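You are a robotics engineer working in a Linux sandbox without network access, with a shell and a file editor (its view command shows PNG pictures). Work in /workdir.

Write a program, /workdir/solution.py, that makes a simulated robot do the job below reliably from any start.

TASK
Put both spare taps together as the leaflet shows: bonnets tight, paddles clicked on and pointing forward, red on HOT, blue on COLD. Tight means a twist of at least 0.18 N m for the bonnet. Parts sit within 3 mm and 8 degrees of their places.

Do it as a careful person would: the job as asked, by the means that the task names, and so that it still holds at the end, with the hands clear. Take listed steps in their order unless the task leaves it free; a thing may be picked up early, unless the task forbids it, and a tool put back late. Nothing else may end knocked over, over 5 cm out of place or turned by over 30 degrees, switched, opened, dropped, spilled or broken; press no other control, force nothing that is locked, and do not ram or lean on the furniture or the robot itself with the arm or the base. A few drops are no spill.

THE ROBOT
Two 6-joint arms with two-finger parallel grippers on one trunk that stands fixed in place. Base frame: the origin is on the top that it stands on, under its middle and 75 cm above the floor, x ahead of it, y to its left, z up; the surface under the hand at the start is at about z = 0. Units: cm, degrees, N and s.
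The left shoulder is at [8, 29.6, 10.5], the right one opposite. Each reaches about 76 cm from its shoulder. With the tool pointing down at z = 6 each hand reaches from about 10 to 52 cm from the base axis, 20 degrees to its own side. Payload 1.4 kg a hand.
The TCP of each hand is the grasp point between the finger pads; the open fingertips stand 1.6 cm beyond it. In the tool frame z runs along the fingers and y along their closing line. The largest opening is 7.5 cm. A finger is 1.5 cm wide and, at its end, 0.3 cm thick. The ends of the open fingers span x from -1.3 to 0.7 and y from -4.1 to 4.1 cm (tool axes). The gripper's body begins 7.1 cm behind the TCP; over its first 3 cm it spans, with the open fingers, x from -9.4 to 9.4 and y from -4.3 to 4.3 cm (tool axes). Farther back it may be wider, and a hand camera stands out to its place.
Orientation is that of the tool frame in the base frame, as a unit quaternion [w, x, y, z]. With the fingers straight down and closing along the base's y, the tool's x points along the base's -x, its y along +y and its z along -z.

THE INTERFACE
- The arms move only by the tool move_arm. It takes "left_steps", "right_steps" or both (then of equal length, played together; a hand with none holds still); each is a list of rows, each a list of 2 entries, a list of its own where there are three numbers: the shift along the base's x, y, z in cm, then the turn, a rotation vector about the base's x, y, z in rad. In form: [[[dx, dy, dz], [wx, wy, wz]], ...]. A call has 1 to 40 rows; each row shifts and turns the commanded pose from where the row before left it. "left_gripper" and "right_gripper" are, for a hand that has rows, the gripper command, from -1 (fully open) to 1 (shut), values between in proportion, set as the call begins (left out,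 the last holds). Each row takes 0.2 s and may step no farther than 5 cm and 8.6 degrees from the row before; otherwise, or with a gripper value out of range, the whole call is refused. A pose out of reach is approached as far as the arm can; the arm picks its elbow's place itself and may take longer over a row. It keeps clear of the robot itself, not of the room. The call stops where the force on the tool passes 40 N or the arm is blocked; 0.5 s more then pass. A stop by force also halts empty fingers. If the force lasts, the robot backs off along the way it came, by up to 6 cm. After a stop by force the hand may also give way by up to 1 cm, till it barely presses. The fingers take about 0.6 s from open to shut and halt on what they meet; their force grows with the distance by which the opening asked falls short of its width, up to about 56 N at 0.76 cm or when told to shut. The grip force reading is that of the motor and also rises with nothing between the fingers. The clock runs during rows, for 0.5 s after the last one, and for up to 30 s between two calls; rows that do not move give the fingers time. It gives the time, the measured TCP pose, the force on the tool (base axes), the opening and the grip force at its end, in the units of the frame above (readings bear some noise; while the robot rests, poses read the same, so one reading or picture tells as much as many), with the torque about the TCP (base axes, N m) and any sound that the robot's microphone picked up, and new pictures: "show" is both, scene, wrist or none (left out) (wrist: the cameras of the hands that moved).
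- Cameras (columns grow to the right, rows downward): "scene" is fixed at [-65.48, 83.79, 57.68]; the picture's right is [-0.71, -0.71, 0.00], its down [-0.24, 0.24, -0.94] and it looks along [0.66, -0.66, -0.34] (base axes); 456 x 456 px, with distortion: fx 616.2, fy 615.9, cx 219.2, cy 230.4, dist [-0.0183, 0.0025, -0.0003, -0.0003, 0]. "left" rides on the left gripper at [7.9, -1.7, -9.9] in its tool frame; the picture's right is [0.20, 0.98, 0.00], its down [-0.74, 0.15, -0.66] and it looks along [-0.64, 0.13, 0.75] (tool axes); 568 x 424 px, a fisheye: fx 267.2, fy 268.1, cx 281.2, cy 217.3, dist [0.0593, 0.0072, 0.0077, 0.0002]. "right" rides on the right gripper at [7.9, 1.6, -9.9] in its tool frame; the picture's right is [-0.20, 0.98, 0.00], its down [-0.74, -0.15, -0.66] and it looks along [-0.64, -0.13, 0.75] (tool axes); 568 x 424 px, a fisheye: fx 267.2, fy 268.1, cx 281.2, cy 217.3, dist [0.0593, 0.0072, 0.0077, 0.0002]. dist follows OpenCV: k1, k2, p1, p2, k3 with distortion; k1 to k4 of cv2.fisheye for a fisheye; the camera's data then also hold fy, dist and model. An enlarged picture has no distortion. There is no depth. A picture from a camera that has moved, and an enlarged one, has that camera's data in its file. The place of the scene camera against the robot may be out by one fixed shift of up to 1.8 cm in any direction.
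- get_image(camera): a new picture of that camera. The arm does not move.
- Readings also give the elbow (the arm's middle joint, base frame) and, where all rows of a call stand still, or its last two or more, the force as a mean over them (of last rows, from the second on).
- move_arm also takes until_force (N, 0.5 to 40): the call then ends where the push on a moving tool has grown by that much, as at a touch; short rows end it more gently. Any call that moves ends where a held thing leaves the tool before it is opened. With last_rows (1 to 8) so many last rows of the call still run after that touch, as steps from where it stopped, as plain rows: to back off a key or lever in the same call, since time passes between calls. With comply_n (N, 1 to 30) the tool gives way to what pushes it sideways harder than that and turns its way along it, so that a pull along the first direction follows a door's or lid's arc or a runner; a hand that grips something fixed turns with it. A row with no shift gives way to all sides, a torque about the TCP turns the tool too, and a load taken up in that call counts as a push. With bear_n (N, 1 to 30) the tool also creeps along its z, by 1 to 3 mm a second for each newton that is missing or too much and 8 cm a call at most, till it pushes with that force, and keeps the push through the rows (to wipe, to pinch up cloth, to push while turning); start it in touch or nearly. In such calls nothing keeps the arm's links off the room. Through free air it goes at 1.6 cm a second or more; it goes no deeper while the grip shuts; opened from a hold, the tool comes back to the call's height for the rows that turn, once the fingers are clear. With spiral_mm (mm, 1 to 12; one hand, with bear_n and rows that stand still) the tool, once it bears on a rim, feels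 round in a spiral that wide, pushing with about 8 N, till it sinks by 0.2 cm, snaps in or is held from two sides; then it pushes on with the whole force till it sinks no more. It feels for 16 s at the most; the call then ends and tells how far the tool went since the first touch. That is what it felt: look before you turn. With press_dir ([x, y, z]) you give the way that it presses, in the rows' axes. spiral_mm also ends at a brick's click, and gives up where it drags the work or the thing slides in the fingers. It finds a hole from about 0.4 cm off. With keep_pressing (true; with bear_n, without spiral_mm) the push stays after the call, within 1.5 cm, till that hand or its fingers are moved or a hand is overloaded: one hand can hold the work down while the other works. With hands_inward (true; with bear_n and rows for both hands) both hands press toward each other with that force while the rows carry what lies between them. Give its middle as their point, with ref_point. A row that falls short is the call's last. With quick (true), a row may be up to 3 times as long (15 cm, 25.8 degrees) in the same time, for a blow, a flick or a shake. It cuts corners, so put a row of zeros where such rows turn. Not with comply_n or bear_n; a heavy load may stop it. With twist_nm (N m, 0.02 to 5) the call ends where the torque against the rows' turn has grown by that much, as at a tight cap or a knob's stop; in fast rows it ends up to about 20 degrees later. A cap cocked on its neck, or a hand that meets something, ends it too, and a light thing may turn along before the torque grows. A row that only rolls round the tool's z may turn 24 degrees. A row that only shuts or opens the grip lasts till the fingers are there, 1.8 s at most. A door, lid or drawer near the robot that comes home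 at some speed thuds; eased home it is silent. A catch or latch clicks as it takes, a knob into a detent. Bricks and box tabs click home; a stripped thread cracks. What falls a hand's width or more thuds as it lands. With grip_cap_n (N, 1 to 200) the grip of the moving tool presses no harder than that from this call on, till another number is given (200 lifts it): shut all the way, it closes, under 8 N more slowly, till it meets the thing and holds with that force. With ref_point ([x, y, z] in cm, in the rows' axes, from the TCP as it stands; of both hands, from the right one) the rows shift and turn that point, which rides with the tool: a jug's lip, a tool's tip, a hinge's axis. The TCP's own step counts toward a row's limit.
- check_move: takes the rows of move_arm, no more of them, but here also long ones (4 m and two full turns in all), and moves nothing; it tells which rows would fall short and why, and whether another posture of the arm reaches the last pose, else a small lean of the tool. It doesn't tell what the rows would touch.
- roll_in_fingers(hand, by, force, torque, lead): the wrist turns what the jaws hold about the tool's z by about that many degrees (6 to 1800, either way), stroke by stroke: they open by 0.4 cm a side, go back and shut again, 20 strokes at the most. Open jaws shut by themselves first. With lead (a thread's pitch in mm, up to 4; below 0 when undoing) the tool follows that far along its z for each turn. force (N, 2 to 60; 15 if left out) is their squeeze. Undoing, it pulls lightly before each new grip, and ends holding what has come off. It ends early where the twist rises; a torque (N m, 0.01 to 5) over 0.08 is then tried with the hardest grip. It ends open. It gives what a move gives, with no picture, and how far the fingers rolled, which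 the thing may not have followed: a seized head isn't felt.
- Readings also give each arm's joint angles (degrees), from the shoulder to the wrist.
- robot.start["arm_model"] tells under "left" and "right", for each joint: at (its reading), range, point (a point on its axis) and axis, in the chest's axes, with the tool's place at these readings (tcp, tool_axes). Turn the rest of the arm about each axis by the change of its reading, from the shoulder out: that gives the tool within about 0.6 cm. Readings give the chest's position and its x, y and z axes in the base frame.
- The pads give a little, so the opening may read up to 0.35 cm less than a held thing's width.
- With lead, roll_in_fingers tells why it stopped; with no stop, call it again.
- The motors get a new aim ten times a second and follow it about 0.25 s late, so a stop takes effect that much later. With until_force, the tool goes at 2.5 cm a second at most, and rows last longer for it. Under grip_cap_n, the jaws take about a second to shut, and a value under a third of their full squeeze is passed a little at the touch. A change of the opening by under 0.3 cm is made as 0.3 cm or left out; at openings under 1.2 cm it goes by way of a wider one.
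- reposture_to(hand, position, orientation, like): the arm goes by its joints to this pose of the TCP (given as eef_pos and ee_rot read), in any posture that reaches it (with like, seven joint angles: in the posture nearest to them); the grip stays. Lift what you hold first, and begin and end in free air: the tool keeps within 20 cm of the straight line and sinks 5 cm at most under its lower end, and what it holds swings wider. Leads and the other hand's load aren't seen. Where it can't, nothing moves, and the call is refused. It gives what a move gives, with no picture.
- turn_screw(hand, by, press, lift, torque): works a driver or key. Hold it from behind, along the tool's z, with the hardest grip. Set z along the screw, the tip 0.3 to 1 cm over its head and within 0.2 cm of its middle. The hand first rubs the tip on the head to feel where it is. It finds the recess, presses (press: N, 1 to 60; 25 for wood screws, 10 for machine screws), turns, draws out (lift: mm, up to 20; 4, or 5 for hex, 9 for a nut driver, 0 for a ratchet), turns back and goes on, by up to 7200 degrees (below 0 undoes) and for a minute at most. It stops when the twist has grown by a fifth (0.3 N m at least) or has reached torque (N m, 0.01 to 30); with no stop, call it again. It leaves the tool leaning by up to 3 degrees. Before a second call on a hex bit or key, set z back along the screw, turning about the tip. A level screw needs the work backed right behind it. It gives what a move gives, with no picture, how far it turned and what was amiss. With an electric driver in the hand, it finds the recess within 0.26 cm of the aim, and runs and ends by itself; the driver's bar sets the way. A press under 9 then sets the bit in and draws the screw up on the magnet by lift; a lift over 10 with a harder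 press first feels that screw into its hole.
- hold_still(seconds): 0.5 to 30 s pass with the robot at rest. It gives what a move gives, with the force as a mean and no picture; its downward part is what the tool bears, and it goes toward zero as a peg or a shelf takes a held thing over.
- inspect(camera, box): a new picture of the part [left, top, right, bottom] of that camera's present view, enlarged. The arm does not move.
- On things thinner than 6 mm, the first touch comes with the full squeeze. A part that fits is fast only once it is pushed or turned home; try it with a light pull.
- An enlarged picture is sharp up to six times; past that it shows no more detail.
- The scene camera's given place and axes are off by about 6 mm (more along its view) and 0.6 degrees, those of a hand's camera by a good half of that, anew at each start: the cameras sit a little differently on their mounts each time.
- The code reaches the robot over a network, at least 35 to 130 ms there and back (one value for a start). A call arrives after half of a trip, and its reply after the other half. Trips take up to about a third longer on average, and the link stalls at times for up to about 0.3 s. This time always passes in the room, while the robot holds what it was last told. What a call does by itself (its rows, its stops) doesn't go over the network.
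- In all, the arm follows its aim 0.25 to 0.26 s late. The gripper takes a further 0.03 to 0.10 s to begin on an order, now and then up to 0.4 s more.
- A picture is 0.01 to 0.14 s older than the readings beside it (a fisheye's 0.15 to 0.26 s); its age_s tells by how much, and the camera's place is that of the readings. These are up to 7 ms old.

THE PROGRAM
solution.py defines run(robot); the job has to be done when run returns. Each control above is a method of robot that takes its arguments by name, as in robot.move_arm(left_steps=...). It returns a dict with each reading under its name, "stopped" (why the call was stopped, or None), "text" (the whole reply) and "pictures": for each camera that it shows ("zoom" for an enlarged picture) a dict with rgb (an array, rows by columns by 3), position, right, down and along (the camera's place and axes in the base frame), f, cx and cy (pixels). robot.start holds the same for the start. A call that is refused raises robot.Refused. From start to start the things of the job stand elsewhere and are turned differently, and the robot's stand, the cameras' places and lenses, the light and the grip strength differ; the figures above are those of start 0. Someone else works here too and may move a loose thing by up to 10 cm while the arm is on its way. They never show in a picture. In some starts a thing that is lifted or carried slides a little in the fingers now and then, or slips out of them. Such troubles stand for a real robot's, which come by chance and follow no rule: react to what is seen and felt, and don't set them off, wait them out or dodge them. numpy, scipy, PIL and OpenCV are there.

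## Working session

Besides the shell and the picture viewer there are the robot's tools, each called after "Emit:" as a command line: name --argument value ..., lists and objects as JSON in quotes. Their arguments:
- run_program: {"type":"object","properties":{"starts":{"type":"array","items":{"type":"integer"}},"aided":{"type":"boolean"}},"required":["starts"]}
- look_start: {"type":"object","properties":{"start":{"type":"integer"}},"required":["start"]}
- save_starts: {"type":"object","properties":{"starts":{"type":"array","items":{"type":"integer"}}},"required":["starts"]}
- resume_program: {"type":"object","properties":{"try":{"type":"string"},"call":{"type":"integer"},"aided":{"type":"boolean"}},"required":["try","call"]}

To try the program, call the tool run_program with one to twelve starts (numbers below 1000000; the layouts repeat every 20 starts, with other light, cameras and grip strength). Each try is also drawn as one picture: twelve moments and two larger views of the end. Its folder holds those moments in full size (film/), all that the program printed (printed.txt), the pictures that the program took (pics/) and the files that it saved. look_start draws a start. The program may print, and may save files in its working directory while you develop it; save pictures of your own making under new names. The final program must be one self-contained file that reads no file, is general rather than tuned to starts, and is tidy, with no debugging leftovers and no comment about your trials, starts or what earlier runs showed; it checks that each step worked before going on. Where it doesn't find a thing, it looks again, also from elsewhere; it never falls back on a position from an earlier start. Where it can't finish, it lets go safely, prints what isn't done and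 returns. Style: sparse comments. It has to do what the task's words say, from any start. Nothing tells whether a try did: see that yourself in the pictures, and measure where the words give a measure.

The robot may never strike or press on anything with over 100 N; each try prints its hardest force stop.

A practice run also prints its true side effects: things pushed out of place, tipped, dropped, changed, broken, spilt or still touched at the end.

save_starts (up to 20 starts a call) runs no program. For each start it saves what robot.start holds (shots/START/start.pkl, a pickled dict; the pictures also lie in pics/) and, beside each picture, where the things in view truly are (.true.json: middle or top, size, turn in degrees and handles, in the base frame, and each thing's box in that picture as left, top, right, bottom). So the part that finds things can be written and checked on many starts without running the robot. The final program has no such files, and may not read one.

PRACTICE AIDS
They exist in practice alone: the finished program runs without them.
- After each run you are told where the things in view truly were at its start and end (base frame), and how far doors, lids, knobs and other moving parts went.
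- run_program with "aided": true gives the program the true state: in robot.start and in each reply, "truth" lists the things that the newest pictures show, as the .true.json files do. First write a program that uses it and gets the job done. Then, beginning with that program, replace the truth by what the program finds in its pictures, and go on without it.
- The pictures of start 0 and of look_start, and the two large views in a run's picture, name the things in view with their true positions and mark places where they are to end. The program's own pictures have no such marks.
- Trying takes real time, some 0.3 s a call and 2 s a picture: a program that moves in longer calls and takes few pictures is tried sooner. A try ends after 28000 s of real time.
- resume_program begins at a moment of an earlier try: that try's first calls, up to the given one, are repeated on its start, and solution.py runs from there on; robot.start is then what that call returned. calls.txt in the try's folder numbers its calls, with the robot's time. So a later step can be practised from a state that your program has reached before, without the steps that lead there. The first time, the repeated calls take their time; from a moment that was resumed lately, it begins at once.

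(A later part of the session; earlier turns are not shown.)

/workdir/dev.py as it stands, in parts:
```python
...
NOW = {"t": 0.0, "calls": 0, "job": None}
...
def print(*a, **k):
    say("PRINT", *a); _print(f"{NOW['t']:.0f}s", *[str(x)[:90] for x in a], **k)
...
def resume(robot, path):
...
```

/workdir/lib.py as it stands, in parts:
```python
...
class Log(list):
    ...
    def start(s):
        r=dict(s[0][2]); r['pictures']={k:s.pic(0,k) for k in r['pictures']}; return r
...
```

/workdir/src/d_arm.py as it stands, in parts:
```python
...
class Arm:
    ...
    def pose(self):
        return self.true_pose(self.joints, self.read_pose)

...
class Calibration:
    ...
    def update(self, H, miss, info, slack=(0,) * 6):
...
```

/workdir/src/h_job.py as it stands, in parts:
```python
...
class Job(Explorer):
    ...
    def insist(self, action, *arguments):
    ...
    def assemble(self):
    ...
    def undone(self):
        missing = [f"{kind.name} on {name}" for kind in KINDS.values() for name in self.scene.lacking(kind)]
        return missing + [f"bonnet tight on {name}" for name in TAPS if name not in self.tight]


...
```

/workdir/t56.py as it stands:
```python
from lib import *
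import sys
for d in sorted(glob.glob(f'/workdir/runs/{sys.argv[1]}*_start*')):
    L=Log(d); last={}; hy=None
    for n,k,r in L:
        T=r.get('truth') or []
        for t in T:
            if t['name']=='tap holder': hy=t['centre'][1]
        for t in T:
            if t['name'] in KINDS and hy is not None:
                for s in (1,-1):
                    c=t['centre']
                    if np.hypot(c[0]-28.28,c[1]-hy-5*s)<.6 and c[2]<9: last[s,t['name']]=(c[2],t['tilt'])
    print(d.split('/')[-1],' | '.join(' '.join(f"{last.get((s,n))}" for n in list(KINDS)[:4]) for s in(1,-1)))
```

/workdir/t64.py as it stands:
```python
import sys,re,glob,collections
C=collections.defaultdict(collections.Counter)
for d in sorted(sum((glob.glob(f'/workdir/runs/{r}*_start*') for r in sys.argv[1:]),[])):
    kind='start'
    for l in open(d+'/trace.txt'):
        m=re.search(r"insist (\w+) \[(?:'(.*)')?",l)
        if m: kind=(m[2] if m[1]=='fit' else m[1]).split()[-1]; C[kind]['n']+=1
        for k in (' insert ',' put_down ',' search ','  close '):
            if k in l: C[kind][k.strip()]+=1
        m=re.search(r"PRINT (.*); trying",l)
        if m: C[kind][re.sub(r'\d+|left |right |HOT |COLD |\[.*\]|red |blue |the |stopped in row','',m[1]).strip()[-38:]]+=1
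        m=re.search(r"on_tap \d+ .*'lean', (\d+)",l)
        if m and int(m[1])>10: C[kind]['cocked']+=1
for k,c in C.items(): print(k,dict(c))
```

```bash
cd /workdir && cat exp/f1.py; ls exp runs/025_start270/*.pkl; sed -n 266,276p runs/025_start270/trace.txt | cut -c1-200; sed -n 336,344p runs/025_start270/calls.txt | cut -c1-200; cat build.py; cat src/d_arm.py
```

```text
def run(robot):
    job = resume(robot, "/workdir/runs/017_start117/ck125.pkl"); job.link.last.update({k: v for k, v in robot.start.items() if k != "pictures"})
    a = job.arms[0]; tap = job.scene.tap("COLD")
    def show(t, r):
        _print(t, r["time_s"], a.pose[:3, 3], a.reading("contact_force"), a.reading("finger_force"), r["stopped"], [l for l in r["text"].split("\n") if "spiral" in l or "felt" in l or "sank" in l or "sink" in l])
    def truth():
        a.zoom(apply(tap, 8 * UP), 2.6); _print([(t["centre"], t["tilt"]) for t in job.link.last["truth"] if t["name"] == "valve stem"])
    truth(); start = a.pose
    for force, off in ((15, (0, 0)), (15, (-0.15, 0.05)), (50, (0.15, 0.1)), (50, (0.0, -0.2)), (50, (-0.25, 0))):
        if off != (0, 0):
            a.move(a.line(shifted(start, 0.7 * UP))); a.close(force); a.move(a.line(shifted(start, (*off, 0.7)))); a.lower([shifted(start, (*off, -1.2))]); truth()
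        r = a.play([], rest=3, bear_n=8, spiral_mm=4); show("spiral", r)
        if off == (0, 0): _print(r["text"][:700])
        truth()
runs/025_start270/ck0.pkl
runs/025_start270/ck103.pkl
runs/025_start270/ck129.pkl
runs/025_start270/ck158.pkl
runs/025_start270/ck192.pkl
runs/025_start270/ck224.pkl
runs/025_start270/ck25.pkl
runs/025_start270/ck254.pkl
runs/025_start270/ck275.pkl
runs/025_start270/ck324.pkl
runs/025_start270/ck56.pkl
runs/025_start270/ck668.pkl
runs/025_start270/log.pkl

exp:
common.py
cur.py
e1_.py
e2_.py
e3_.py
e4_.py
e5_.py
e6_.py
e7_.py
e8_.py
f1.py
g1.py
[333 c333 514s]   lower left -0.01 z 2.99 F [0.1, 1.5, 0.1]
[335 c335 517s]   close 3.30 21.80 F [-0.1, -0.3, 0.2]
[336 c336 517s]   held 336 True 0.76 open 3.30 mid [ 0.01 -0.    1.04] moved [-0.24 -0.02 -0.28] [ 0.08 -0.7  -0.03]
[337 c337 519s]  insert right cost 0.8 G [28.04 -3.92  8.93] yaw 49 pitch 14 COLD
[338 c338 522s]   stop/heard: stopped in row 7 (right hand): the held thing left the tool; the comma thud
[338 c338 522s] PRINT stopped in row 7 (right hand): the held thing left the tool; trying again
[338 c338 522s]  recover
[340 c340 525s]  search bonnet
[344 c344 534s]   board 344 left True 0.88 170 moved mm/deg [ 1.04 -1.45  1.71] [-0.39  0.6  -0.03]
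[345 c345 534s]   sight 345 
[349 c349 544s]   board 349 right True 0.95 60 moved mm/deg [-0.84 -0.06 -0.44] [-0.36 -0.43  0.39]
336 517.3 s inspect
337 519.2 s move_arm
338 521.6 s move_arm
339 523.2 s move_arm
340 524.7 s move_arm
341 529.0 s move_arm
342 529.2 s check_move
343 534.2 s move_arm
344 534.2 s get_image
import sys,glob
s=''.join(open(f).read() for f in sorted(glob.glob('/workdir/src/[a-z]_*.py')))
if len(sys.argv)>1:
    s+=open('/workdir/dev.py').read()
    if sys.argv[1]!='dev': s+='\n'+open(sys.argv[1]).read()
    s+='\n_run = run\ndef run(robot): dev_run(_run, robot)\n'
compile(s,'solution.py','exec'); open('/workdir/solution.py','w').write(s); print(s.count('\n'),'lines')

# ---------------------------------------------------------------- arms

JOINTS = [0, 1, 3, 4, 5, 6]
UPPER, FORE, WRIST, STRAIGHT = 26.41, 25.22, (-4.4, 0, -16.63), 13.74 * DEG
# An arm's unknowns: joint offsets, their slopes, sag at shoulder and elbow, the camera's mount,
# a shift in the base's axes, one in the tool's, and a nudge of the tool that holds only near one posture.
ARM_DOUBT = np.r_[np.full(6, 2.0 * DEG), np.full(6, 0.007), 0.1 * DEG, 0.3 * DEG,
                  0.4, 0.4, 0.6, np.full(3, 0.4 * DEG), np.full(3, 3.0), 0.2, 0.05, 0.05,
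                  np.full(3, 0.1), np.full(3, 0.3 * DEG)]
MOUNT, LOCAL = np.s_[14:20], np.s_[26:32]


def tool_turn(yaw, pitch=0.0):
    """Fingers down, their backs toward yaw; a positive pitch lowers the camera's side."""
    return turn(yaw * UP) @ turn([0, -pitch, 0]) @ DOWN


def yaw_of(T):
    return wrap(heading(T[:3, 1]) - np.pi / 2)


def pitch_of(T):
    fingers = T[:3, 2] @ tool_turn(yaw_of(T))
    return np.arctan2(-fingers[0], fingers[2])


class Arm:
    """One arm: its joint model, corrected by the unknowns x, and its moves in true coordinates."""

    def __init__(self, link, name):
        self.link, self.name, self.side = link, name, SIDE[name]
        model, chest = link.last["arm_model"][name], np.array(link.last["chest position"])
        self.at = np.array(model["at"])[JOINTS] * DEG
        self.range = np.array(model["range"])[JOINTS] * DEG
        self.points = np.array(model["point"])[JOINTS] + chest
        self.axes = unit(np.array(model["axis"])[JOINTS])
        self.tool = pose(turn(rotvec(np.array(model["tool_axes"]).T)), model["tcp"] + chest)
        self.base = self.points[0] * [1, 1, 0]
        along = unit([-0.6435, 0.1315 * self.side, 0.754])
        down = unit(np.cross(along, [0.2003 * self.side, 0.9797, 0]))
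        self.drawn_mount = pose(np.array([np.cross(down, along), down, along]).T, (7.9, -1.645 * self.side, -9.95))
        self.lens = link.last["pictures"][name]
        self.x = np.zeros(len(ARM_DOUBT))
        self.x[13] = 0.3 * DEG
        self.held = None  # a Thing, in the tool's axes
        self.shut = False

    def chain(self, q):
        T, axes, points = np.eye(4), [], []
        for a, p, d in zip(self.axes, self.points, q - self.at):
            axes.append(T[:3, :3] @ a)
            points.append(T[:3, :3] @ p + T[:3, 3])
            R = turn(a * d)
            T = T @ pose(R, p - R @ p)
        return T @ self.tool, np.array(axes), np.array(points)

    def true_joints(self, q, x):
        T, axes, points = self.chain(q)
        masses = np.array([1.2, 1.0, 0.5, 0.8])
        middles = np.array([points[1:3].mean(0), points[2:4].mean(0), points[4], apply(T, (0, 0, -10))])
        load = [masses[j - 1:] @ np.cross(middles[j - 1:] - points[j], -0.0981 * UP) @ axes[j] for j in (1, 2)]
        sag = np.r_[0, x[12] * (load[0] - 5), x[13] * (load[1] - 4.5), 0, 0, 0]
        return q + x[:6] + x[6:12] * (q - [0.5, 0.2, 1.6, 1.2, 1.57, 0.3]) + sag

    def true_pose(self, q, read, x=None):
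        x = self.x if x is None else x
        T = self.chain(self.true_joints(q, x))[0] @ inv(self.chain(q)[0]) @ read
        return nudged(shifted(T, x[20:23] + T[:3, :3] @ x[23:26]), x[LOCAL])

    def mount(self, x=None):
        return nudged(self.drawn_mount, (self.x if x is None else x)[MOUNT])

    def angles(self, T):
        """The joint angles of the drawn arm for a pose; beyond its reach, the elbow is straight."""
        wrist = apply(T, WRIST) - self.base
        swing = heading(wrist)
        R = turn(-swing * UP) @ T[:3, :3]
        pitch, aside = np.arctan2(-R[0, 2], -R[2, 2]), np.arcsin(np.clip(R[1, 2], -1, 1))
        roll = heading((turn([0, pitch, 0]) @ turn([aside, 0, 0])).T @ -R[:, 0])
        r = np.hypot(*wrist[:2]) + 7.4 * np.sin(pitch) - 2.0
        z = wrist[2] + 7.4 * np.cos(pitch) - self.points[1, 2]
        bend = (r * r + z * z - UPPER ** 2 - FORE ** 2) / (2 * UPPER * FORE)
        elbow = np.arccos(np.clip(bend, -1, 1))
        shoulder = np.arctan2(r, z) - np.arctan2(FORE * np.sin(elbow), UPPER + FORE * np.cos(elbow))
        elbow += STRAIGHT
        return np.array([-self.side * swing, shoulder, elbow, pitch - shoulder - elbow + np.pi,
                         np.pi / 2 + self.side * aside, self.side * roll])

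    def within(self, q, margin):
        return bool(np.all((q > self.range[:, 0] + margin) & (q < self.range[:, 1] - margin)))

    def reaches(self, T, margin=2.5 * DEG):
        q = self.angles(shifted(T, -self.x[20:23]))
        return q[2] > STRAIGHT + 14 * DEG and self.within(q - self.x[:6], margin)

    def solve(self, T):
        """The joint readings at which the tool truly stands at T."""
        T = nudged(T, -self.x[LOCAL])
        wanted = self.angles(shifted(T, -self.x[20:23] - T[:3, :3] @ self.x[23:26]))
        q = wanted - self.x[:6]
        for _ in range(3):
            q = q + wanted - self.angles(self.chain(self.true_joints(q, self.x))[0])
        if wanted[2] < STRAIGHT + 3 * DEG or not self.within(q, -DEG):
            raise Trouble(f"the {self.name} arm cannot reach {np.round(T[:3, 3], 1)}")
        return q

    def reading(self, key):
        return self.link.last[f"{self.name}_{key}"]

    @property
    def joints(self):
        return np.array(self.reading("joint angles"))[JOINTS] * DEG

    @property
    def read_pose(self):
        return pose(Rotation.from_quat(np.roll(self.reading("ee_rot"), -1)).as_matrix(), self.reading("eef_pos"))

    @property
    def pose(self):
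        return self.true_pose(self.joints, self.read_pose)

    @property
    def opening(self):
        return self.reading("opening")

    def command(self, T):
        """The pose to ask for so that the tool truly stands at T."""
        return self.chain(self.solve(T))[0]

    def steps(self, commands):
        pairs = zip([self.read_pose] + commands, commands)
        return [(b[:3, 3] - a[:3, 3], rotvec(b[:3, :3] @ a[:3, :3].T)) for a, b in pairs]

    def rows(self, path):
        rows = []
        for shift, spin in self.steps([self.command(T) for T in path]):
            n = int(max(norm(shift) / 4.5, norm(spin) / (8.3 * DEG))) + 1
            rows += [[(shift / n).tolist(), (spin / n).tolist()]] * n
        return rows

    def spares_itself(self, path):
        """Asks the robot whether a path, and the room round its end, is clear of its own body."""
        if min(self.polar(T)[1] for T in path) > 20:
            return True
        end = shifted(path[-1], -self.x[20:23])
        inward = unit((self.base - end[:3, 3]) * [1, 1, 0])
        around = [shifted(end, 0.7 * (inward + s * np.cross(UP, inward))) for s in (1, -1)]
        commands = [self.command(T) for T in path[::-1][::len(path) // 30 + 1][::-1]] + around
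        rows = [[shift.tolist(), spin.tolist()] for shift, spin in self.steps(commands)]
        return "body" not in self.link.call("check_move", **{f"{self.name}_steps": rows})["text"]

    def play(self, rows, opening=None, rest=0, **options):
        rows = rows + [[[0, 0, 0], [0, 0, 0]]] * rest
        if opening is not None:
            self.shut = opening == 0
            options[f"{self.name}_gripper"] = float(np.clip(1 - opening / 3.75, -1, 1))
        for i in range(0, len(rows), 40):
            reply = self.link.call("move_arm", **{f"{self.name}_steps": rows[i:i + 40]}, **options)
            if reply["stopped"]:
                break
        return reply

    def line(self, goal):
        return between(self.pose, goal)

    def polar(self, T):
        """A pose as swing, radius and height about the arm's base, yaw against the swing, and lean."""
        p = T[:3, 3] - self.base
        lean = rotvec(T[:3, :3] @ tool_turn(yaw_of(T)).T) @ turn(yaw_of(T) * UP)
        return np.r_[heading(p), np.hypot(*p[:2]), p[2], wrap(yaw_of(T) - heading(p)), lean]

    def unpolar(self, c):
        R = turn((c[0] + c[3]) * UP) @ turn(c[4:]) @ DOWN
        return pose(R, self.base + [c[1] * np.cos(c[0]), c[1] * np.sin(c[0]), c[2]])

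    def arc(self, start, goal):
        a, b = self.polar(start), self.polar(goal)
        d = b - a
        span = np.hypot(norm(d[1:3]), d[0] * max(a[1], b[1]))
        n = int(max(span / 2.2, (abs(d[0] + d[3]) + norm(d[4:])) / (5.2 * DEG))) + 1
        return [self.unpolar(a + d * t * t * (3 - 2 * t)) for t in np.arange(1, n + 1) / n]

    def move(self, path, rest=1, **options):
        reply = self.play(self.rows(path), rest=rest, **options)
        if reply["stopped"]:
            if "asked" not in reply["stopped"]:
                raise Trouble(reply["stopped"].split(";")[0])
        elif "bear_n" not in options and norm(self.pose[:3, 3] - path[-1][:3, 3]) > 2.0:
            raise Trouble(f"the {self.name} arm fell short")
        return reply

    def settle(self, goal, within=0.07):
        """Steps toward a pose till the fingertips rest there."""
        for _ in range(2):
            miss = gap(goal, self.pose)
            if norm(miss[:2]) < within and abs(miss[2]) < 2 * within and norm(miss[3:]) < 0.8 * DEG:
                break
            self.move(self.line(goal))

    def lower(self, path, force=4, enough=0.45):
        """Follows a path downward till something lastingly resists. Gives the height left to go."""
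        for attempt in range(3):
            z = self.pose[2, 3]
            reply = self.move([T for T in path[:-1] if T[2, 3] < z] + path[-1:], rest=0, until_force=force)
            left = self.pose[2, 3] - path[-1][2, 3]
            if not reply["stopped"] or left < enough or (attempt and z - self.pose[2, 3] < 0.15):
                break
        return left

    def close(self, force):
        self.play([], opening=0, rest=8, grip_cap_n=force)

    def open(self, opening):
        self.play([], opening=opening, rest=4)
        self.held = None

    def grips(self, kind):
        return 0.62 * kind.width - 0.1 < self.opening < kind.gape - 0.5

    def view(self, picture):
        return View(picture, self.pose @ self.mount(), placed(self.pose, hand_solids(self.opening)))

    @property
    def load(self):
        return placed(self.pose, self.held.solids) if self.held else []

    def look(self):
        return self.view(self.link.call("get_image", camera=self.name)["pictures"][self.name])

    def enlarge(self, frame):
        return self.view(self.link.call("inspect", camera=self.name, box=frame)["pictures"]["zoom"])

    def zoom(self, point, radius):
        """An enlarged view of what lies within a radius of a point."""
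        wide = self.view(self.lens)
        half = min(max(44.0, radius * wide.scale(point)), 110.0)
        u, v = np.clip(wide.project(point), half, wide.size - half)
        return self.enlarge([int(u - half), int(v - half), int(u + half), int(v + half)])

    def eye_load(self):
        return self.zoom(apply(self.pose, self.held.middle), self.held.kind.radius + 0.9)


class Link:
    """The robot with its latest readings."""

    def __init__(self, robot):
        self.robot, self.last = robot, dict(robot.start)
        self.snapped = False  # whether a paddle has been heard to snap on and not to pop off again

    def call(self, name, **arguments):
        try:
            reply = getattr(self.robot, name)(**arguments)
        except self.robot.Refused as refusal:
            raise Trouble(f"{name} was refused: {refusal}") from None
        if name != "check_move":
            self.last.update(reply)
        heard = str(reply.get("heard"))
        if "snap" in heard or "pop" in heard:
            self.snapped = "pop" not in heard
        return reply


class Calibration:
    """A Kalman filter over both arms' unknowns and the board's place (x, y, yaw)."""

    def __init__(self, arms):
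        self.arms = arms
        self.place = np.zeros(3)
        self.P = np.diag(np.r_[ARM_DOUBT, ARM_DOUBT, 3.0, 3.0, 0.2] ** 2)
        for arm in arms:
            self.trust_fingertips(arm)

    @property
    def board(self):
        return pose(turn(self.place[2] * UP), (*self.place[:2], 0))

    def fix_board(self):
        """From now on the board stays where it is reckoned to be, and the arms' unknowns take up the rest."""
        self.P = self.P - self.P[:, -3:] @ np.linalg.solve(self.P[-3:, -3:], self.P[-3:])

    def forget_nudge(self, arm):
        local = self.span(arm)[LOCAL]
        arm.x[LOCAL] = self.P[local] = self.P[:, local] = 0
        self.P[local, local] = ARM_DOUBT[LOCAL] ** 2

    def span(self, arm):
        n = len(ARM_DOUBT)
        return np.r_[np.arange(n) + n * self.arms.index(arm), np.arange(3) + 2 * n]

    def linearize(self, arm, model):
        x = np.r_[arm.x, self.place]
        T = model(x)
        H = np.zeros((6, len(self.P)))
        H[:, self.span(arm)] = np.array([gap(T, model(x + d * 1e-5)) for d in np.eye(len(x))]).T / 1e-5
        return T, H

    def update(self, H, miss, info, slack=(0,) * 6):
        info = np.linalg.solve(np.eye(6) + info * np.square(slack), info)
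        gain = self.P @ H.T @ np.linalg.solve(np.eye(6) + info @ H @ self.P @ H.T, info)
        step = gain @ miss
        self.P = self.P - gain @ H @ self.P
        self.P = (self.P + self.P.T) / 2
        for arm in self.arms:
            arm.x = arm.x + step[self.span(arm)[:-3]]
        self.place = self.place + step[-3:]

    def trust_fingertips(self, arm):
        """In the middle of an arm's reach its fingertips lie near where they are read."""
        q = arm.solve(arm.unpolar(np.r_[-arm.side * 15 * DEG, 25, 5, 0, 0, 0, 0]))
        read = arm.chain(q)[0]
        T, H = self.linearize(arm, lambda x: arm.true_pose(q, read, x[:-3]))
        self.update(H, gap(T, read), np.diag([8.0, 8.0, 8.0, 0, 0, 0]))

    def see_fingers(self, arm, views):
        """Finds the camera's mount from the outline of the open fingers."""
        _, H = self.linearize(arm, lambda x: inv(arm.mount(x[:-3])))
        shape, T = finger_outline(arm.opening), np.eye(4)
        for view in views:
            view.T, view.blocks = arm.mount(), []
        wide, *close = views
        tries = [shifted(T, d * unit(-wide.eye)) for d in (-0.8, -0.4, 0, 0.4, 0.8)]
        (shift, _), T = max(((wide.slide(shape, t, 24), t) for t in tries), key=lambda pair: pair[0][1])
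        aim = wide.ray(wide.project(T[:3, 3]) + shift)
        T = pose(p=wide.eye + aim * norm(T[:3, 3] - wide.eye))
        spread = ARM_DOUBT[MOUNT] * [2, 2, 2, 1, 1, 1]
        T, info = fit([wide], shape, T, spread, (8, 5, 3, 2), prior=np.eye(4))
        if close:
            T, info = fit(close, shape, T, spread, (12, 8, 5, 4), prior=np.eye(4))
        support = min(view.support(shape, T, sigma=1.5) for view in close or [wide])
        if support > 0.4:
            self.update(H, gap(np.eye(4), T), info, np.r_[np.full(3, 0.01), np.full(3, 0.3 * DEG)])
        return support

    def see_board(self, arm, view, shape, blocks=(), guess=None):
        """Fits the board's landmarks in a wide view and learns from them. Tells whether they fitted."""
        q, read = arm.joints, arm.read_pose

        def model(x):
            board = pose(turn(x[-1] * UP), (x[-3], x[-2], 0))
            return inv(arm.true_pose(q, read, x[:-3]) @ arm.mount(x[:-3])) @ board

        expected, H = self.linearize(arm, model)
        expected = view.T @ expected
        start = expected if guess is None else guess
        T, info = fit([view], shape, start, 4 * H @ self.P @ H.T, (12, 10, 8, 6, 4, 3, 2, 2), blocks, expected)
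        agreement = view.agreement(shape, T, blocks)
        if len(agreement) < 25 or agreement.mean() < 0.55:
            return False
        self.update(H, gap(expected, T), info)
        view.T = arm.pose @ arm.mount()
        return True
```

```bash
cd /workdir && cat > exp/f2.py <<'E'
def run(robot):
    job = resume(robot, "/workdir/runs/025_start270/ck324.pkl"); job.link.last.update({k: v for k, v in robot.start.items() if k != "pictures"})
    NOW["calls"] = 340
    job.scene.things = [t for t in job.scene.things if t.kind.name != "bonnet"]
    job.lost = job.arms[0].pose[:3, 3]; job.arms[0].shut = False
    job.assemble(); job.insist(job.leave); print(job.undone())
E
python3 build.py exp/f2.py; for r in runs/025*; do echo $r; grep -v "^.*real" $r/printed.txt | head -12 | cut -c1-110; done; timeout 200 python3 t64.py 025; timeout 200 python3 t63.py 025 | tail -30
```

```text
2238 lines
runs/025_start263
761s both taps are put together
runs/025_start265
286s the spring is not where it was; trying again
338s the bonnet is not where it was; trying again
829s no blue paddle is to be had; trying again
944s both taps are put together
runs/025_start267
139s the seal cup did not go onto the COLD tap; trying again
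803s both taps are put together
runs/025_start269
800s both taps are put together
runs/025_start270
114s the seal cup did not go onto the HOT tap; trying again
522s stopped in row 7 (right hand): the held thing left the tool; trying again
584s the bonnet did not go onto the COLD tap; trying again
613s the bonnet did not go onto the COLD tap; trying again
641s the bonnet did not go onto the COLD tap; trying again
683s the bonnet did not go onto the COLD tap; trying again
712s the bonnet did not go onto the COLD tap; trying again
742s the bonnet did not go onto the COLD tap; trying again
789s the bonnet did not go onto the COLD tap; trying again
826s the bonnet did not go onto the COLD tap; trying again
862s the bonnet did not go onto the COLD tap; trying again
875s stopped in row 3 (right hand): the held thing left the tool; trying again
runs/025_start272
96s the seal cup did not go onto the COLD tap; trying again
113s the seal cup did not go onto the HOT tap; trying again
128s the seal cup did not go onto the HOT tap; trying again
368s the spring is not where it was; trying again
899s the blue paddle did not go onto the COLD tap; trying again
917s both taps are put together
runs/025_start274
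649s both taps are put together
runs/025_start275
116s the seal cup is not where it was; trying again
749s both taps are put together
runs/025_start277
765s both taps are put together
runs/025_start278
88s the seal cup is not where it was; trying again
712s both taps are put together
calibrate {'n': 10}
g {'n': 10}
cup {'n': 20, 'close': 21, 'insert': 25, 'seal cup did not go onto tap': 5, 'put_down': 1, 'seal cup is not where it was': 2, 'search': 2}
stem {'n': 20, 'close': 21, 'insert': 20, 'put_down': 1}
spring {'n': 20, 'close': 21, 'insert': 20, 'spring is not where it was': 2, 'search': 2, 'put_down': 1}
bonnet {'n': 20, 'close': 25, 'insert': 34, 'bonnet is not where it was': 1, 'search': 3, '(hand): held thing tool': 2, 'bonnet did not go onto tap': 14, 'put_down': 4}
screw {'n': 19, 'close': 133}
paddle {'n': 18, 'close': 27, 'insert': 19, 'put_down': 9, 'search': 2, 'no paddle is to be had': 1, 'paddle did not go onto tap': 1}
leave {'n': 10, 'put_down': 1}
025_start263 69 LEAN 1 -0 stops 1 left 0.13 F [0.4, 0.8, 0.5] open 1.43 mid -0.03  0.01  1.49 (array([-0.1, -0.1, 64. ]), 1)
025_start263 90 LEAN 1 1 stops 0 left 0.02 F [0.1, 0.5, 0.9] open 1.56 mid 0.23 0.   1.6  (array([-0.7, -0.9, 62. ]), 0)
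025_start265 78 LEAN 1 -0 stops 1 left 0.07 F [-0.6, -0.7, -0.2] open 1.56 mid 0.04 0.   1.55 (array([-0.1,  0.1, 64. ]), 7)
025_start265 105 LEAN 1 0 stops 2 left 0.01 F [1.7, -0.8, 1.4] open 1.52 mid  0.19 -0.01  1.48 (array([-0.1, -0. , 62. ]), 7)
025_start267 73 LEAN 1 -0 stops 0 left 0.02 F [0.2, -0.7, -0.1] open 1.57 mid -0.05  0.01  1.66 (array([ 0.6,  0.8, 62. ]), 0)
025_start267 117 LEAN 0 8 stops 1 left 0.18 F [-0.3, 0.8, 0.7] open 1.57 mid -0.05 -0.01  1.56 (array([-0.1, -0.1, 66. ]), 2)
025_start269 71 LEAN 1 -0 stops 0 left 0.10 F [-0.5, 0.1, -0.4] open 1.58 mid -0.06 -0.01  1.55 (array([-0.1, -0.1, 64. ]), 0)
025_start269 93 LEAN 1 0 stops 0 left -0.00 F [-0.2, 0.1, 0.2] open 1.62 mid -0.04 -0.01  1.72 (array([-0.1, -0.1, 62. ]), 0)
025_start270 100 LEAN 0 9 stops 2 left 0.16 F [1.0, 0.6, 0.5] open 1.47 mid  0.1  -0.01  1.6  (array([-0.7, -0.8, 66. ]), 7)
025_start270 126 LEAN 1 -1 stops 0 left 0.12 F [0.1, 0.8, 0.4] open 1.53 mid 0.   0.02 1.49 (array([ 0.7, -0.8, 63. ]), 0)
025_start272 140 LEAN 1 0 stops 0 left 0.14 F [0.0, 0.6, 0.6] open 1.51 mid 0.04 0.01 1.36 (array([ 0.4,  0.7, 66. ]), 0)
025_start272 167 LEAN 1 -0 stops 0 left 0.08 F [0.7, -0.4, 0.5] open 1.55 mid 0.16 0.01 1.45 (array([-0.1, -0.1, 63. ]), 0)
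025_start274 81 LEAN 0 0 stops 0 left 0.17 F [-0.3, 0.1, 0.7] open 1.45 mid 0.03 0.01 1.53 (array([-0.1, -0.1, 64. ]), 1)
025_start274 116 LEAN 1 -0 stops 0 left -0.04 F [1.1, -0.2, 0.2] open 1.58 mid  0.02 -0.02  1.67 (array([ 0.8,  0.1, 61. ]), 0)
025_start275 78 LEAN 1 -0 stops 1 left 0.15 F [-0.5, 0.0, 0.7] open 1.50 mid -0.02  0.01  1.57 (array([-0.1, -0.1, 64. ]), 5)
025_start275 109 LEAN 0 0 stops 0 left 0.02 F [-0.1, -0.8, 0.3] open 1.56 mid -0.04  0.01  1.66 (array([-0.1, -0.1, 62. ]), 0)
025_start277 75 LEAN 1 1 stops 1 left 0.15 F [0.4, 0.0, 0.1] open 1.44 mid 0.22 0.03 1.58 (array([-0.1, -0.1, 63. ]), 5)
025_start277 97 LEAN 1 -1 stops 0 left 0.11 F [-0.3, -0.4, -0.6] open 1.59 mid -0.05 -0.01  1.57 (array([ 0.7, -0.8, 64. ]), 0)
025_start278 103 LEAN 2 -0 stops 0 left 0.16 F [1.2, 1.0, 0.2] open 1.54 mid  0.09 -0.01  1.47 (array([-1.1,  0.3, 64. ]), 0)
025_start278 139 LEAN 0 0 stops 2 left 0.10 F [1.5, -1.1, 1.4] open 1.59 mid -0.02  0.01  1.66 (array([-0.1,  0.1, 64. ]), 8)
```

```bash
cd /workdir && grep -n "" runs/025_start272/trace.txt | sed -n '/insist fit/,$p' | sed -n 1,75p | cut -c1-190; echo; grep -n -B14 "did not go" runs/025_start267/trace.txt | cut -c1-190
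```

```text
37:[48 c48 68s] ==== insist fit ['seal cup']
38:[50 c50 68s]  choose right cost 0.5 G [18.42  3.9   3.23] yaw 70 pitch -0  seal cup [18.42  3.9   1.48] lean 0 yaw 0 sc 0.84
39:[52 c52 74s]   board 52 right True 0.92 124 moved mm/deg [ 0.5  -2.54  2.91] [ 0.32  0.31 -0.09]
40:[53 c53 74s]   sight 53 seal cup 0.90
41:[53 c53 74s]   relocate 53 seal cup [18.42  3.94  1.47] lean 0 yaw -0 sc 0.90 [-0.03  0.41 -0.07]
42:[54 c54 74s]   relocate 54 seal cup [18.43  3.96  1.45] lean 0 yaw 0 sc 0.93 [ 0.11  0.17 -0.3 ]
43:[54 c54 74s]  choose right cost 0.5 G [18.43  3.96  3.2 ] yaw 70 pitch -0  seal cup [18.43  3.96  1.45] lean 0 yaw 0 sc 0.90
44:[56 c56 77s]   relocate 56 seal cup [18.35  3.97  1.45] lean 0 yaw 0 sc 0.93 [-0.79  0.13  0.01]
45:[57 c57 78s]   lower left -0.10 z 3.10 F [0.1, -0.3, -0.1]
46:[58 c58 82s]   close 1.58 4.60 F [0.3, 0.2, 1.5]
47:[59 c59 82s]   held 59 True 0.80 open 1.58 mid [ 0.02 -0.01  1.39] moved [ 0.53 -0.08 -1.28] [ 0.46 -1.13 -0.35]
48:[60 c60 84s]  insert right cost 1.2 G [ 28.36 -18.22   8.59] yaw 28 pitch -1 COLD
49:[62 c62 88s]   board 62 right True 0.95 217 moved mm/deg [-0.41  0.   -0.09] [ 0.01 -0.13 -0.1 ]
50:[63 c63 88s]   held 63 True 0.84 open 1.58 mid [ 0.   -0.01  1.42] moved [-0.15 -0.01  0.23] [-0.15 -0.02 -0.15]
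51:[63 c63 88s]   tap 63 COLD moved [ 0.31  0.44 -0.02] part [-0.5   1.46 92.79] lean [ 0.1  -0.39]
52:[66 c66 92s]   held 66 True 0.84 open 1.58 mid [ 0.01 -0.01  1.41] moved [ 0.07  0.01 -0.07] [-0.04  0.03 -0.19]
53:[66 c66 92s]   tap 66 COLD moved [-0.19  0.41 -0.38] part [ 0.58 -0.56 75.1 ] lean [ 0.4  -0.12]
54:[68 c68 93s]   held 68 True 0.86 open 1.58 mid [ 0.01 -0.01  1.41] moved [ 0.   -0.    0.04] [ 0.    0.   -0.15]
55:[68 c68 93s]   tap 68 COLD moved [ 0.01  0.61 -0.32] part [ 0.08 -0.78 74.81] lean [-0.07  0.35]
56:[70 c70 94s]   held 70 True 0.86 open 1.58 mid [ 0.02 -0.    1.4 ] moved [ 0.05  0.04 -0.15] [-0.01 -0.01 -0.14]
57:[70 c70 94s]   tap 70 COLD moved [ 0.43 -0.6  -0.06] part [-0.34  0.09 74.6 ] lean [0.01 0.  ]
58:[71 c71 96s]   lower left 0.19 z 9.02 F [0.6, 0.3, -0.2]
59:[72 c72 96s]   held 72 True 0.86 open 1.58 mid [0.05 0.   1.36] moved [ 0.32  0.04 -0.38] [0.15 0.25 0.03]
60:[72 c72 96s] PRINT the seal cup did not go onto the COLD tap; trying again
61:[72 c72 96s]  recover
62:[74 c74 99s]  insert right cost 1.6 G [28.34 -8.18  8.56] yaw 58 pitch -1 HOT
63:[76 c76 102s]   board 76 right True 0.95 178 moved mm/deg [ 0.26 -0.79 -0.33] [ 0.06 -0.03  0.05]
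64:[77 c77 102s]   held 77 True 0.74 open 1.58 mid [ 0.02 -0.01  1.4 ] moved [-0.33 -0.06  0.43] [-0.07 -0.23  0.01]
65:[77 c77 102s]   tap 77 HOT moved [ 0.1   0.25 -0.1 ] part [ 0.31 -2.07 89.87] lean [ 0.12 -0.07]
66:[81 c81 106s]   held 81 True 0.77 open 1.58 mid [ 0.02 -0.01  1.4 ] moved [ 0.02 -0.03 -0.  ] [ 0.08  0.04 -0.04]
67:[81 c81 106s]   tap 81 HOT moved [ 0.59 -0.53  0.19] part [-0.81  0.5  73.54] lean [-0.04  0.19]
68:[83 c83 108s]   held 83 True 0.77 open 1.58 mid [ 0.02 -0.01  1.41] moved [-0.02 -0.02  0.05] [ 0.04 -0.01  0.01]
69:[83 c83 108s]   tap 83 HOT moved [ 0.81 -0.68  0.14] part [-0.48  0.66 75.12] lean [-0.37 -0.22]
70:[85 c85 109s]   held 85 True 0.76 open 1.58 mid [ 0.02 -0.01  1.4 ] moved [ 0.01  0.03 -0.08] [ 0.01 -0.02 -0.01]
71:[85 c85 109s]   tap 85 HOT moved [-0.49 -0.25 -0.02] part [ 1.42  1.05 76.74] lean [-0.48 -0.29]
72:[87 c87 110s]   held 87 True 0.76 open 1.58 mid [ 0.02 -0.01  1.4 ] moved [ 0.01 -0.02  0.04] [-0.04  0.   -0.07]
73:[87 c87 110s]   tap 87 HOT moved [-0.27  0.09 -0.08] part [ 0.86  0.32 75.98] lean [-0.11  0.02]
74:[88 c88 112s]   stop/heard: stopped in row 2 (right hand): the force on the tool changed by as muc None
75:[89 c89 113s]   lower left 0.08 z 8.91 F [-0.6, -0.3, 0.7]
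76:[90 c90 113s]   held 90 True 0.66 open 1.58 mid [0.09 0.01 1.17] moved [ 0.7   0.15 -2.37] [ 0.67  9.7  -0.19]
77:[90 c90 113s] PRINT the seal cup did not go onto the HOT tap; trying again
78:[90 c90 113s]  recover
79:[92 c92 118s]  insert right cost 2.8 G [28.25 -8.31  8.37] yaw 43 pitch 9 HOT
80:[94 c94 120s]   board 94 right True 0.95 164 moved mm/deg [ 0.41  0.88 -0.31] [ 0.03  0.07 -0.34]
81:[95 c95 120s]   held 95 True 0.73 open 1.58 mid [ 0.   -0.01  1.27] moved [-0.86 -0.14  1.04] [-0.37 -0.69  0.16]
82:[95 c95 120s]   tap 95 HOT moved [ 0.15  0.13 -0.06] part [-1.6  0.4 90.8] lean [-0.03 -0.38]
83:[97 c97 122s]   held 97 True 0.74 open 1.58 mid [-0.01 -0.01  1.29] moved [-0.15 -0.    0.18] [-0.2  -0.11  0.35]
84:[97 c97 122s]   tap 97 HOT moved [-0.43  0.18 -0.48] part [ 0.57  0.71 76.02] lean [ 0.22 -0.71]
85:[99 c99 123s]   held 99 True 0.75 open 1.58 mid [-0.01 -0.    1.28] moved [ 0.01  0.04 -0.1 ] [-0.03 -0.02  0.3 ]
86:[99 c99 123s]   tap 99 HOT moved [-1.18  1.26 -0.04] part [ 1.6  -0.14 75.05] lean [-0.2   0.02]
87:[101 c101 125s]   held 101 True 0.73 open 1.58 mid [-0.01 -0.    1.29] moved [ 0.01 -0.02  0.06] [-0.04  0.03  0.27]
88:[101 c101 125s]   tap 101 HOT moved [0.38 0.25 0.  ] part [ 0.47 -0.72 74.36] lean [-0.03  0.04]
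89:[103 c103 126s]   held 103 True 0.74 open 1.58 mid [-0.01 -0.01  1.29] moved [-0.   -0.01  0.01] [0.03 0.   0.24]
90:[103 c103 126s]   tap 103 HOT moved [-0.38 -0.2  -0.11] part [ 0.45 -0.43 74.46] lean [-0.04  0.05]
91:[104 c104 128s]   stop/heard: stopped in row 2 (right hand): the force on the tool changed by as muc None
92:[104 c104 128s]   lower left 0.19 z 9.09 F [-0.8, -1.1, -0.1]
93:[105 c105 128s]   held 105 True 0.71 open 1.58 mid [-0.02 -0.01  1.26] moved [-0.05  0.01 -0.27] [-0.48  2.94 -0.6 ]
94:[105 c105 128s] PRINT the seal cup did not go onto the HOT tap; trying again
95:[105 c105 128s]  recover
96:[107 c107 132s]  put_down right cost 2.0 G [18.61 -0.47  2.73] yaw 119 pitch 11 
97:[109 c109 137s]   board 109 right True 0.97 108 moved mm/deg [0.58 0.57 0.39] [-0.09  0.57 -0.06]
98:[110 c110 137s]   sight 110 
99:[111 c111 137s]   held 111 True 0.80 open 1.58 mid [-0.02 -0.    1.27] moved [-0.07  0.03  0.11] [-0.1   0.03  0.32]
100:[112 c112 140s]   stop/heard: stopped in row 3 (right hand): the force on the tool changed by as muc None
101:[112 c112 140s]   lower left 0.20 z 2.79 F [0.5, -0.1, -0.4]
102:[116 c116 143s]  choose right cost 1.3 G [18.5  -0.25  3.25] yaw 37 pitch -0  seal cup [18.5  -0.25  1.5 ] lean 0 yaw 120 sc 1.00
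103:[118 c118 149s]   board 118 right True 0.95 191 moved mm/deg [ 0.04 -0.05  1.35] [ 0.21  0.09 -0.17]
104:[119 c119 149s]   sight 119 seal cup 0.90
105:[119 c119 149s]   relocate 119 seal cup [18.56 -0.14  1.48] lean 0 yaw 120 sc 0.90 [ 0.6   1.13 -0.19]
106:[120 c120 149s]   relocate 120 seal cup [18.56 -0.14  1.47] lean 0 yaw 0 sc 0.93 [ 0.04  0.02 -0.16]
107:[120 c120 149s]  choose right cost 1.6 G [18.56 -0.14  3.22] yaw 37 pitch -0  seal cup [18.56 -0.14  1.47] lean 0 yaw 0 sc 0.90
108:[122 c122 151s]   relocate 122 seal cup [18.53 -0.1   1.44] lean 0 yaw 0 sc 0.93 [-0.26  0.34 -0.34]
109:[123 c123 153s]   lower left -0.07 z 3.12 F [-1.2, -0.3, -0.1]
110:[125 c125 157s]   close 1.51 5.90 F [0.5, 0.6, 0.5]
111:[126 c126 157s]   held 126 True 0.86 open 1.51 mid [-0.    0.    1.41] moved [ 1.13  0.01 -1.8 ] [0.5  0.22 0.08]

74-[92 c92 128s]   held 92 True 0.71 open 1.57 mid [-0.12 -0.01  1.63] moved [-0.09 -0.02  0.1 ] [-0.09 -0.05  0.23]
75-[92 c92 128s]   tap 92 COLD moved [0.08 0.44 0.03] part [ 0.14 -0.97 89.31] lean [0.02 0.08]
76-[95 c95 131s]   held 95 True 0.71 open 1.57 mid [-0.11 -0.01  1.63] moved [ 0.06 -0.02  0.  ] [0.03 0.03 0.12]
77-[95 c95 131s]   tap 95 COLD moved [ 1.28 -0.23 -0.14] part [-0.93  0.38 75.18] lean [ 0.12 -0.07]
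78-[97 c97 132s]   held 97 True 0.70 open 1.57 mid [-0.12 -0.01  1.63] moved [-0.01  0.02 -0.04] [-0.02 -0.02  0.09]
79-[97 c97 132s]   tap 97 COLD moved [-0.04 -0.21 -0.06] part [-0.34  0.81 75.44] lean [-0.04 -0.04]
80-[99 c99 134s]   held 99 True 0.72 open 1.57 mid [-0.11 -0.01  1.63] moved [ 0.   -0.03  0.04] [ 0.05 -0.01  0.13]
81-[99 c99 134s]   tap 99 COLD moved [ 0.28 -0.21 -0.09] part [-0.79 -0.54 74.01] lean [0.12 0.08]
82-[101 c101 135s]   held 101 True 0.70 open 1.57 mid [-0.11 -0.01  1.62] moved [ 0.02  0.01 -0.07] [0.03 0.03 0.09]
83-[101 c101 135s]   tap 101 COLD moved [-0.2  -0.01 -0.13] part [ 0.6   1.05 75.44] lean [-0.15 -0.13]
84-[103 c103 138s]   stop/heard: stopped in row 2 (right hand): the force on the tool changed by as muc None
85-[104 c104 139s]   stop/heard: stopped in row 1 (right hand): the force on the tool changed by as muc None
86-[104 c104 139s]   lower left 0.45 z 9.27 F [-0.6, -0.4, -0.6]
87-[105 c105 139s]   held 105 True 0.68 open 1.57 mid [-0.06 -0.01  1.56] moved [ 0.54  0.01 -0.63] [-0.4   7.89 -0.99]
88:[105 c105 139s] PRINT the seal cup did not go onto the COLD tap; trying again
```

```bash
cd /workdir && grep -n "" runs/025_start265/trace.txt | sed -n "/insist fit \['blue/,\$p" | grep -v "board " | cut -c1-170 | head -70; grep -n "map.*blue" runs/025_start265/trace.txt | cut -c1-150
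```

```text
330:[426 c426 756s] ==== insist fit ['blue paddle']
331:[426 c426 756s]  search blue paddle
333:[431 c431 771s]   sight 431 
334:[432 c432 771s]   sight 432 
335:[433 c433 771s]   sight 433 
337:[436 c436 777s]   sight 436 
338:[437 c437 777s]   sight 437 
339:[438 c438 777s]   sight 438 
341:[441 c441 783s]   sight 441 
342:[442 c442 783s]   sight 442 
344:[445 c445 788s]   sight 445 
345:[446 c446 788s]   sight 446 
346:[447 c447 788s]   sight 447 
348:[451 c451 798s]   sight 451 
349:[452 c452 798s]   sight 452 
350:[453 c453 798s]   sight 453 
352:[458 c458 806s]   sight 458 
353:[459 c459 806s]   sight 459 
355:[462 c462 810s]   sight 462 
356:[463 c463 810s]   sight 463 
357:[464 c464 810s]   sight 464 
359:[467 c467 816s]   sight 467 
360:[468 c468 816s]   sight 468 
362:[471 c471 822s]   sight 471 
363:[472 c472 822s]   sight 472 
365:[475 c475 829s]   tap 475 COLD moved [0.04 0.25 0.27] part None lean None
366:[475 c475 829s]   on_tap 475 None
367:[475 c475 829s] PRINT no blue paddle is to be had; trying again
368:[475 c475 829s]  recover
369:[475 c475 829s]  search blue paddle
371:[480 c480 844s]   sight 480 
372:[481 c481 844s]   sight 481 
373:[482 c482 844s]   sight 482 
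375:[485 c485 848s]   sight 485 
376:[486 c486 848s]   sight 486 
378:[489 c489 854s]   sight 489 
379:[490 c490 854s]   sight 490 blue paddle 0.73
380:[490 c490 854s]   map blue paddle [20.27 38.17  0.79] lean 1 yaw 64 sc 0.73 trust 57
381:[494 c494 854s]  choose left cost 8.8 G [19.23 36.13  1.84] yaw 64 pitch -0  blue paddle [20.27 38.17  0.79] lean 1 yaw 64 sc 0.73
383:[498 c498 866s]   sight 498 blue paddle 0.81
384:[498 c498 866s]   relocate 498 blue paddle [20.37 38.13  0.79] lean 0 yaw 63 sc 0.81 [ 1.01 -0.38 -0.04]
385:[499 c499 866s]   relocate 499 blue paddle [20.36 38.12  0.84] lean 0 yaw 63 sc 0.83 [-0.08 -0.17  0.53]
386:[502 c502 866s]  choose left cost 8.8 G [19.31 36.07  1.87] yaw 63 pitch 0  blue paddle [20.36 38.12  0.84] lean 0 yaw 63 sc 0.81
387:[504 c504 873s]   relocate 504 blue paddle [20.39 38.12  0.86] lean 0 yaw 63 sc 0.80 [0.26 0.   0.19]
388:[505 c505 875s]   lower left -0.01 z 1.88 F [-0.5, -0.4, 0.4]
389:[506 c506 878s]   close 1.67 51.50 F [-0.4, -0.5, -0.1]
390:[507 c507 878s]   held 507 True 0.67 open 1.67 mid [-2.3  -0.    0.96] moved [-0.56 -0.02 -0.52] [-0.02 -0.03  0.04]
391:[508 c508 880s]  put_down left cost 5.3 G [18.34 -8.86  2.29] yaw -90 pitch -0 
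393:[513 c513 892s]   sight 513 
394:[514 c514 892s]   held 514 True 0.73 open 1.67 mid [-2.3  -0.    0.96] moved [-0.05 -0.02 -0.02] [ 0.02 -0.15 -0.  ]
395:[515 c515 895s]   lower left 0.21 z 2.35 F [-0.8, 2.4, -0.3]
396:[517 c517 898s]  choose right cost 2.8 G [18.34 -9.11  2.37] yaw 90 pitch 0  blue paddle [ 18.34 -11.15   1.33] lean 0 yaw -90 sc 1.00
398:[521 c521 913s]   sight 521 blue paddle 0.89
399:[521 c521 913s]   relocate 521 blue paddle [ 18.17 -11.02   1.28] lean 0 yaw -90 sc 0.89 [-1.71  1.32 -0.51]
400:[522 c522 913s]   relocate 522 blue paddle [ 18.18 -11.01   1.27] lean 0 yaw -90 sc 0.90 [ 0.06  0.16 -0.08]
401:[522 c522 913s]  choose right cost 2.9 G [18.19 -8.97  2.32] yaw 90 pitch 0  blue paddle [ 18.18 -11.01   1.27] lean 0 yaw -90 sc 0.89
402:[524 c524 917s]   relocate 524 blue paddle [ 18.16 -10.96   1.3 ] lean 0 yaw -90 sc 0.87 [-0.18  0.48  0.26]
403:[525 c525 918s]   lower left 0.11 z 2.44 F [-0.3, 0.5, 1.5]
404:[526 c526 921s]   close 1.67 50.00 F [-0.1, 1.1, 0.6]
405:[527 c527 921s]   held 527 True 0.87 open 1.67 mid [ 2.03 -0.04  1.01] moved [ 0.14 -0.4  -0.61] [ 0.52 -0.07 -0.78]
406:[528 c528 923s]  insert right cost 1.9 G [28.15 -3.2  10.44] yaw -1 pitch -0 COLD
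408:[531 c531 928s]   held 531 True 0.88 open 1.67 mid [ 2.02 -0.04  1.01] moved [-0.06 -0.01 -0.01] [0.   0.54 0.06]
409:[531 c531 928s]   tap 531 COLD moved [-0.02  0.11  0.54] part [  1.98 -28.38 108.91] lean [-0.    0.05]
410:[533 c533 932s]   stop/heard: stopped in row 2 (right hand): the force on the tool changed by as muc None
411:[534 c534 933s]   stop/heard: stopped in row 1 (right hand): the force on the tool changed by as muc None
412:[534 c534 933s]   lower left 0.11 z 10.62 F [-0.5, -1.5, 0.1]
413:[535 c535 933s]   held 535 True 0.85 open 1.67 mid [ 2.03 -0.04  1.  ] moved [ 0.08  0.04 -0.12] [0.11 0.28 0.07]
414:[536 c536 935s]   stop/heard: stopped in row 5 (right hand): the force on the tool changed by as muc snap
415:[539 c539 938s]   tap 539 COLD moved [-1.11  0.94  0.5 ] part None lean None
416:[539 c539 938s]   on_tap 539 (array([-0.1 ,  0.08,  8.66]), 0.85, 'lean', 1, 'yaw', -0.1)
380:[490 c490 854s]   map blue paddle [20.27 38.17  0.79] lean 1 yaw 64 sc 0.73 trust 57
```

```bash
cd /workdir && grep -n -B22 "blue paddle did not go" runs/025_start272/trace.txt | cut -c1-190; timeout 300 python3 t56.py 025 | cut -c1-200
```

```text
415-[517 c517 858s]   board 517 left True 0.92 127 moved mm/deg [-1.47  0.48  0.05] [-0.13  0.15 -0.25]
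416-[518 c518 858s]   sight 518 
417-[519 c519 858s]   held 519 True 0.86 open 1.66 mid [ 2.14 -0.02  0.76] moved [-0.09  0.03 -0.07] [ 0.16  0.71 -0.06]
418-[520 c520 861s]   lower left 0.02 z 2.09 F [0.7, 0.0, 2.2]
419-[522 c522 864s]  choose right cost 1.2 G [20.27  0.77  2.37] yaw 30 pitch 0  blue paddle [18.5  -0.25  1.33] lean 0 yaw -150 sc 1.00
420-[526 c526 878s]   board 526 right True 0.90 189 moved mm/deg [-0.73 -1.24  0.53] [ 0.22 -0.08  0.1 ]
421-[527 c527 878s]   sight 527 blue paddle 0.89
422-[527 c527 878s]   relocate 527 blue paddle [18.52 -0.15  1.26] lean 1 yaw -150 sc 0.92 [ 0.22  1.02 -0.71]
423-[528 c528 878s]   relocate 528 blue paddle [18.51 -0.14  1.29] lean 1 yaw -150 sc 0.93 [-0.04  0.05  0.3 ]
424-[528 c528 878s]  choose right cost 1.2 G [20.3   0.89  2.29] yaw 30 pitch -1  blue paddle [18.51 -0.14  1.29] lean 1 yaw -150 sc 0.92
425-[530 c530 882s]   relocate 530 blue paddle [18.6  -0.19  1.27] lean 1 yaw -150 sc 0.93 [ 0.89 -0.46 -0.15]
426-[531 c531 884s]   lower left -0.03 z 2.26 F [0.3, 0.8, 0.1]
427-[532 c532 886s]   close 1.66 54.00 F [-0.3, -0.6, -0.6]
428-[533 c533 886s]   held 533 True 0.91 open 1.66 mid [ 2.1  -0.03  0.9 ] moved [-0.2  -0.34 -0.53] [ 0.08 -0.57 -0.62]
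429-[534 c534 888s]  insert right cost 0.6 G [ 28.37 -18.22  10.3 ] yaw -1 pitch -1 COLD
430-[536 c536 893s]   board 536 right True 0.96 163 moved mm/deg [-0.19 -0.08 -0.33] [-0.14  0.03 -0.03]
431-[537 c537 893s]   held 537 True 0.87 open 1.66 mid [ 2.09 -0.03  0.9 ] moved [-0.03  0.01  0.05] [-0.03  0.18  0.06]
432-[537 c537 893s]   tap 537 COLD moved [0.26 0.47 0.4 ] part [ -1.93 -29.2  108.13] lean [ 0.19 -0.46]
433-[541 c541 898s]   stop/heard: stopped in row 2 (right hand): the force on the tool changed by as muc None
434-[542 c542 899s]   stop/heard: stopped in row 1 (right hand): the force on the tool changed by as muc None
435-[542 c542 899s]   lower left 1.10 z 11.45 F [-1.3, -0.1, 2.7]
436-[543 c543 899s]   held 543 True 0.82 open 1.66 mid [ 2.09 -0.03  0.9 ] moved [-0.02 -0.    0.02] [0.01 0.07 0.  ]
437:[543 c543 899s] PRINT the blue paddle did not go onto the COLD tap; trying again
025_start263 (5.7, 0) (7.7, 0) (7.6, 0) (7.3, 0) | (5.7, 0) (7.7, 0) (7.6, 0) (7.3, 0)
025_start265 (5.7, 0) (7.7, 0) (7.6, 0) (7.3, 0) | (5.7, 0) (7.7, 0) (7.6, 0) (7.3, 0)
025_start267 (5.7, 0) (7.7, 0) (7.6, 0) (7.3, 0) | (5.7, 0) (7.7, 0) (7.6, 0) (7.3, 0)
025_start269 (5.7, 0) (7.7, 0) (7.6, 0) (7.3, 0) | (5.7, 0) (7.7, 0) (7.6, 0) (7.3, 0)
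025_start270 (5.7, 0) (7.7, 0) (7.6, 0) (7.3, 0) | (5.7, 0) (7.7, 0) (7.7, 0) None
025_start272 (5.7, 0) (7.7, 0) (7.6, 0) (7.3, 0) | (5.7, 0) (7.7, 0) (7.6, 0) (7.3, 0)
025_start274 (5.7, 0) (7.7, 0) (7.6, 0) (7.3, 0) | (5.7, 0) (7.7, 0) (7.6, 0) (7.3, 0)
025_start275 (5.7, 0) (7.7, 0) (7.6, 0) (7.3, 0) | (5.7, 0) (7.7, 0) (7.6, 0) (7.3, 0)
025_start277 (5.7, 0) (7.7, 0) (7.6, 0) (7.3, 0) | (5.7, 0) (7.7, 0) (7.6, 0) (7.3, 0)
025_start278 (5.7, 0) (7.7, 0) (7.6, 0) (7.3, 0) | (5.7, 0) (7.7, 0) (7.6, 0) (7.3, 0)
```

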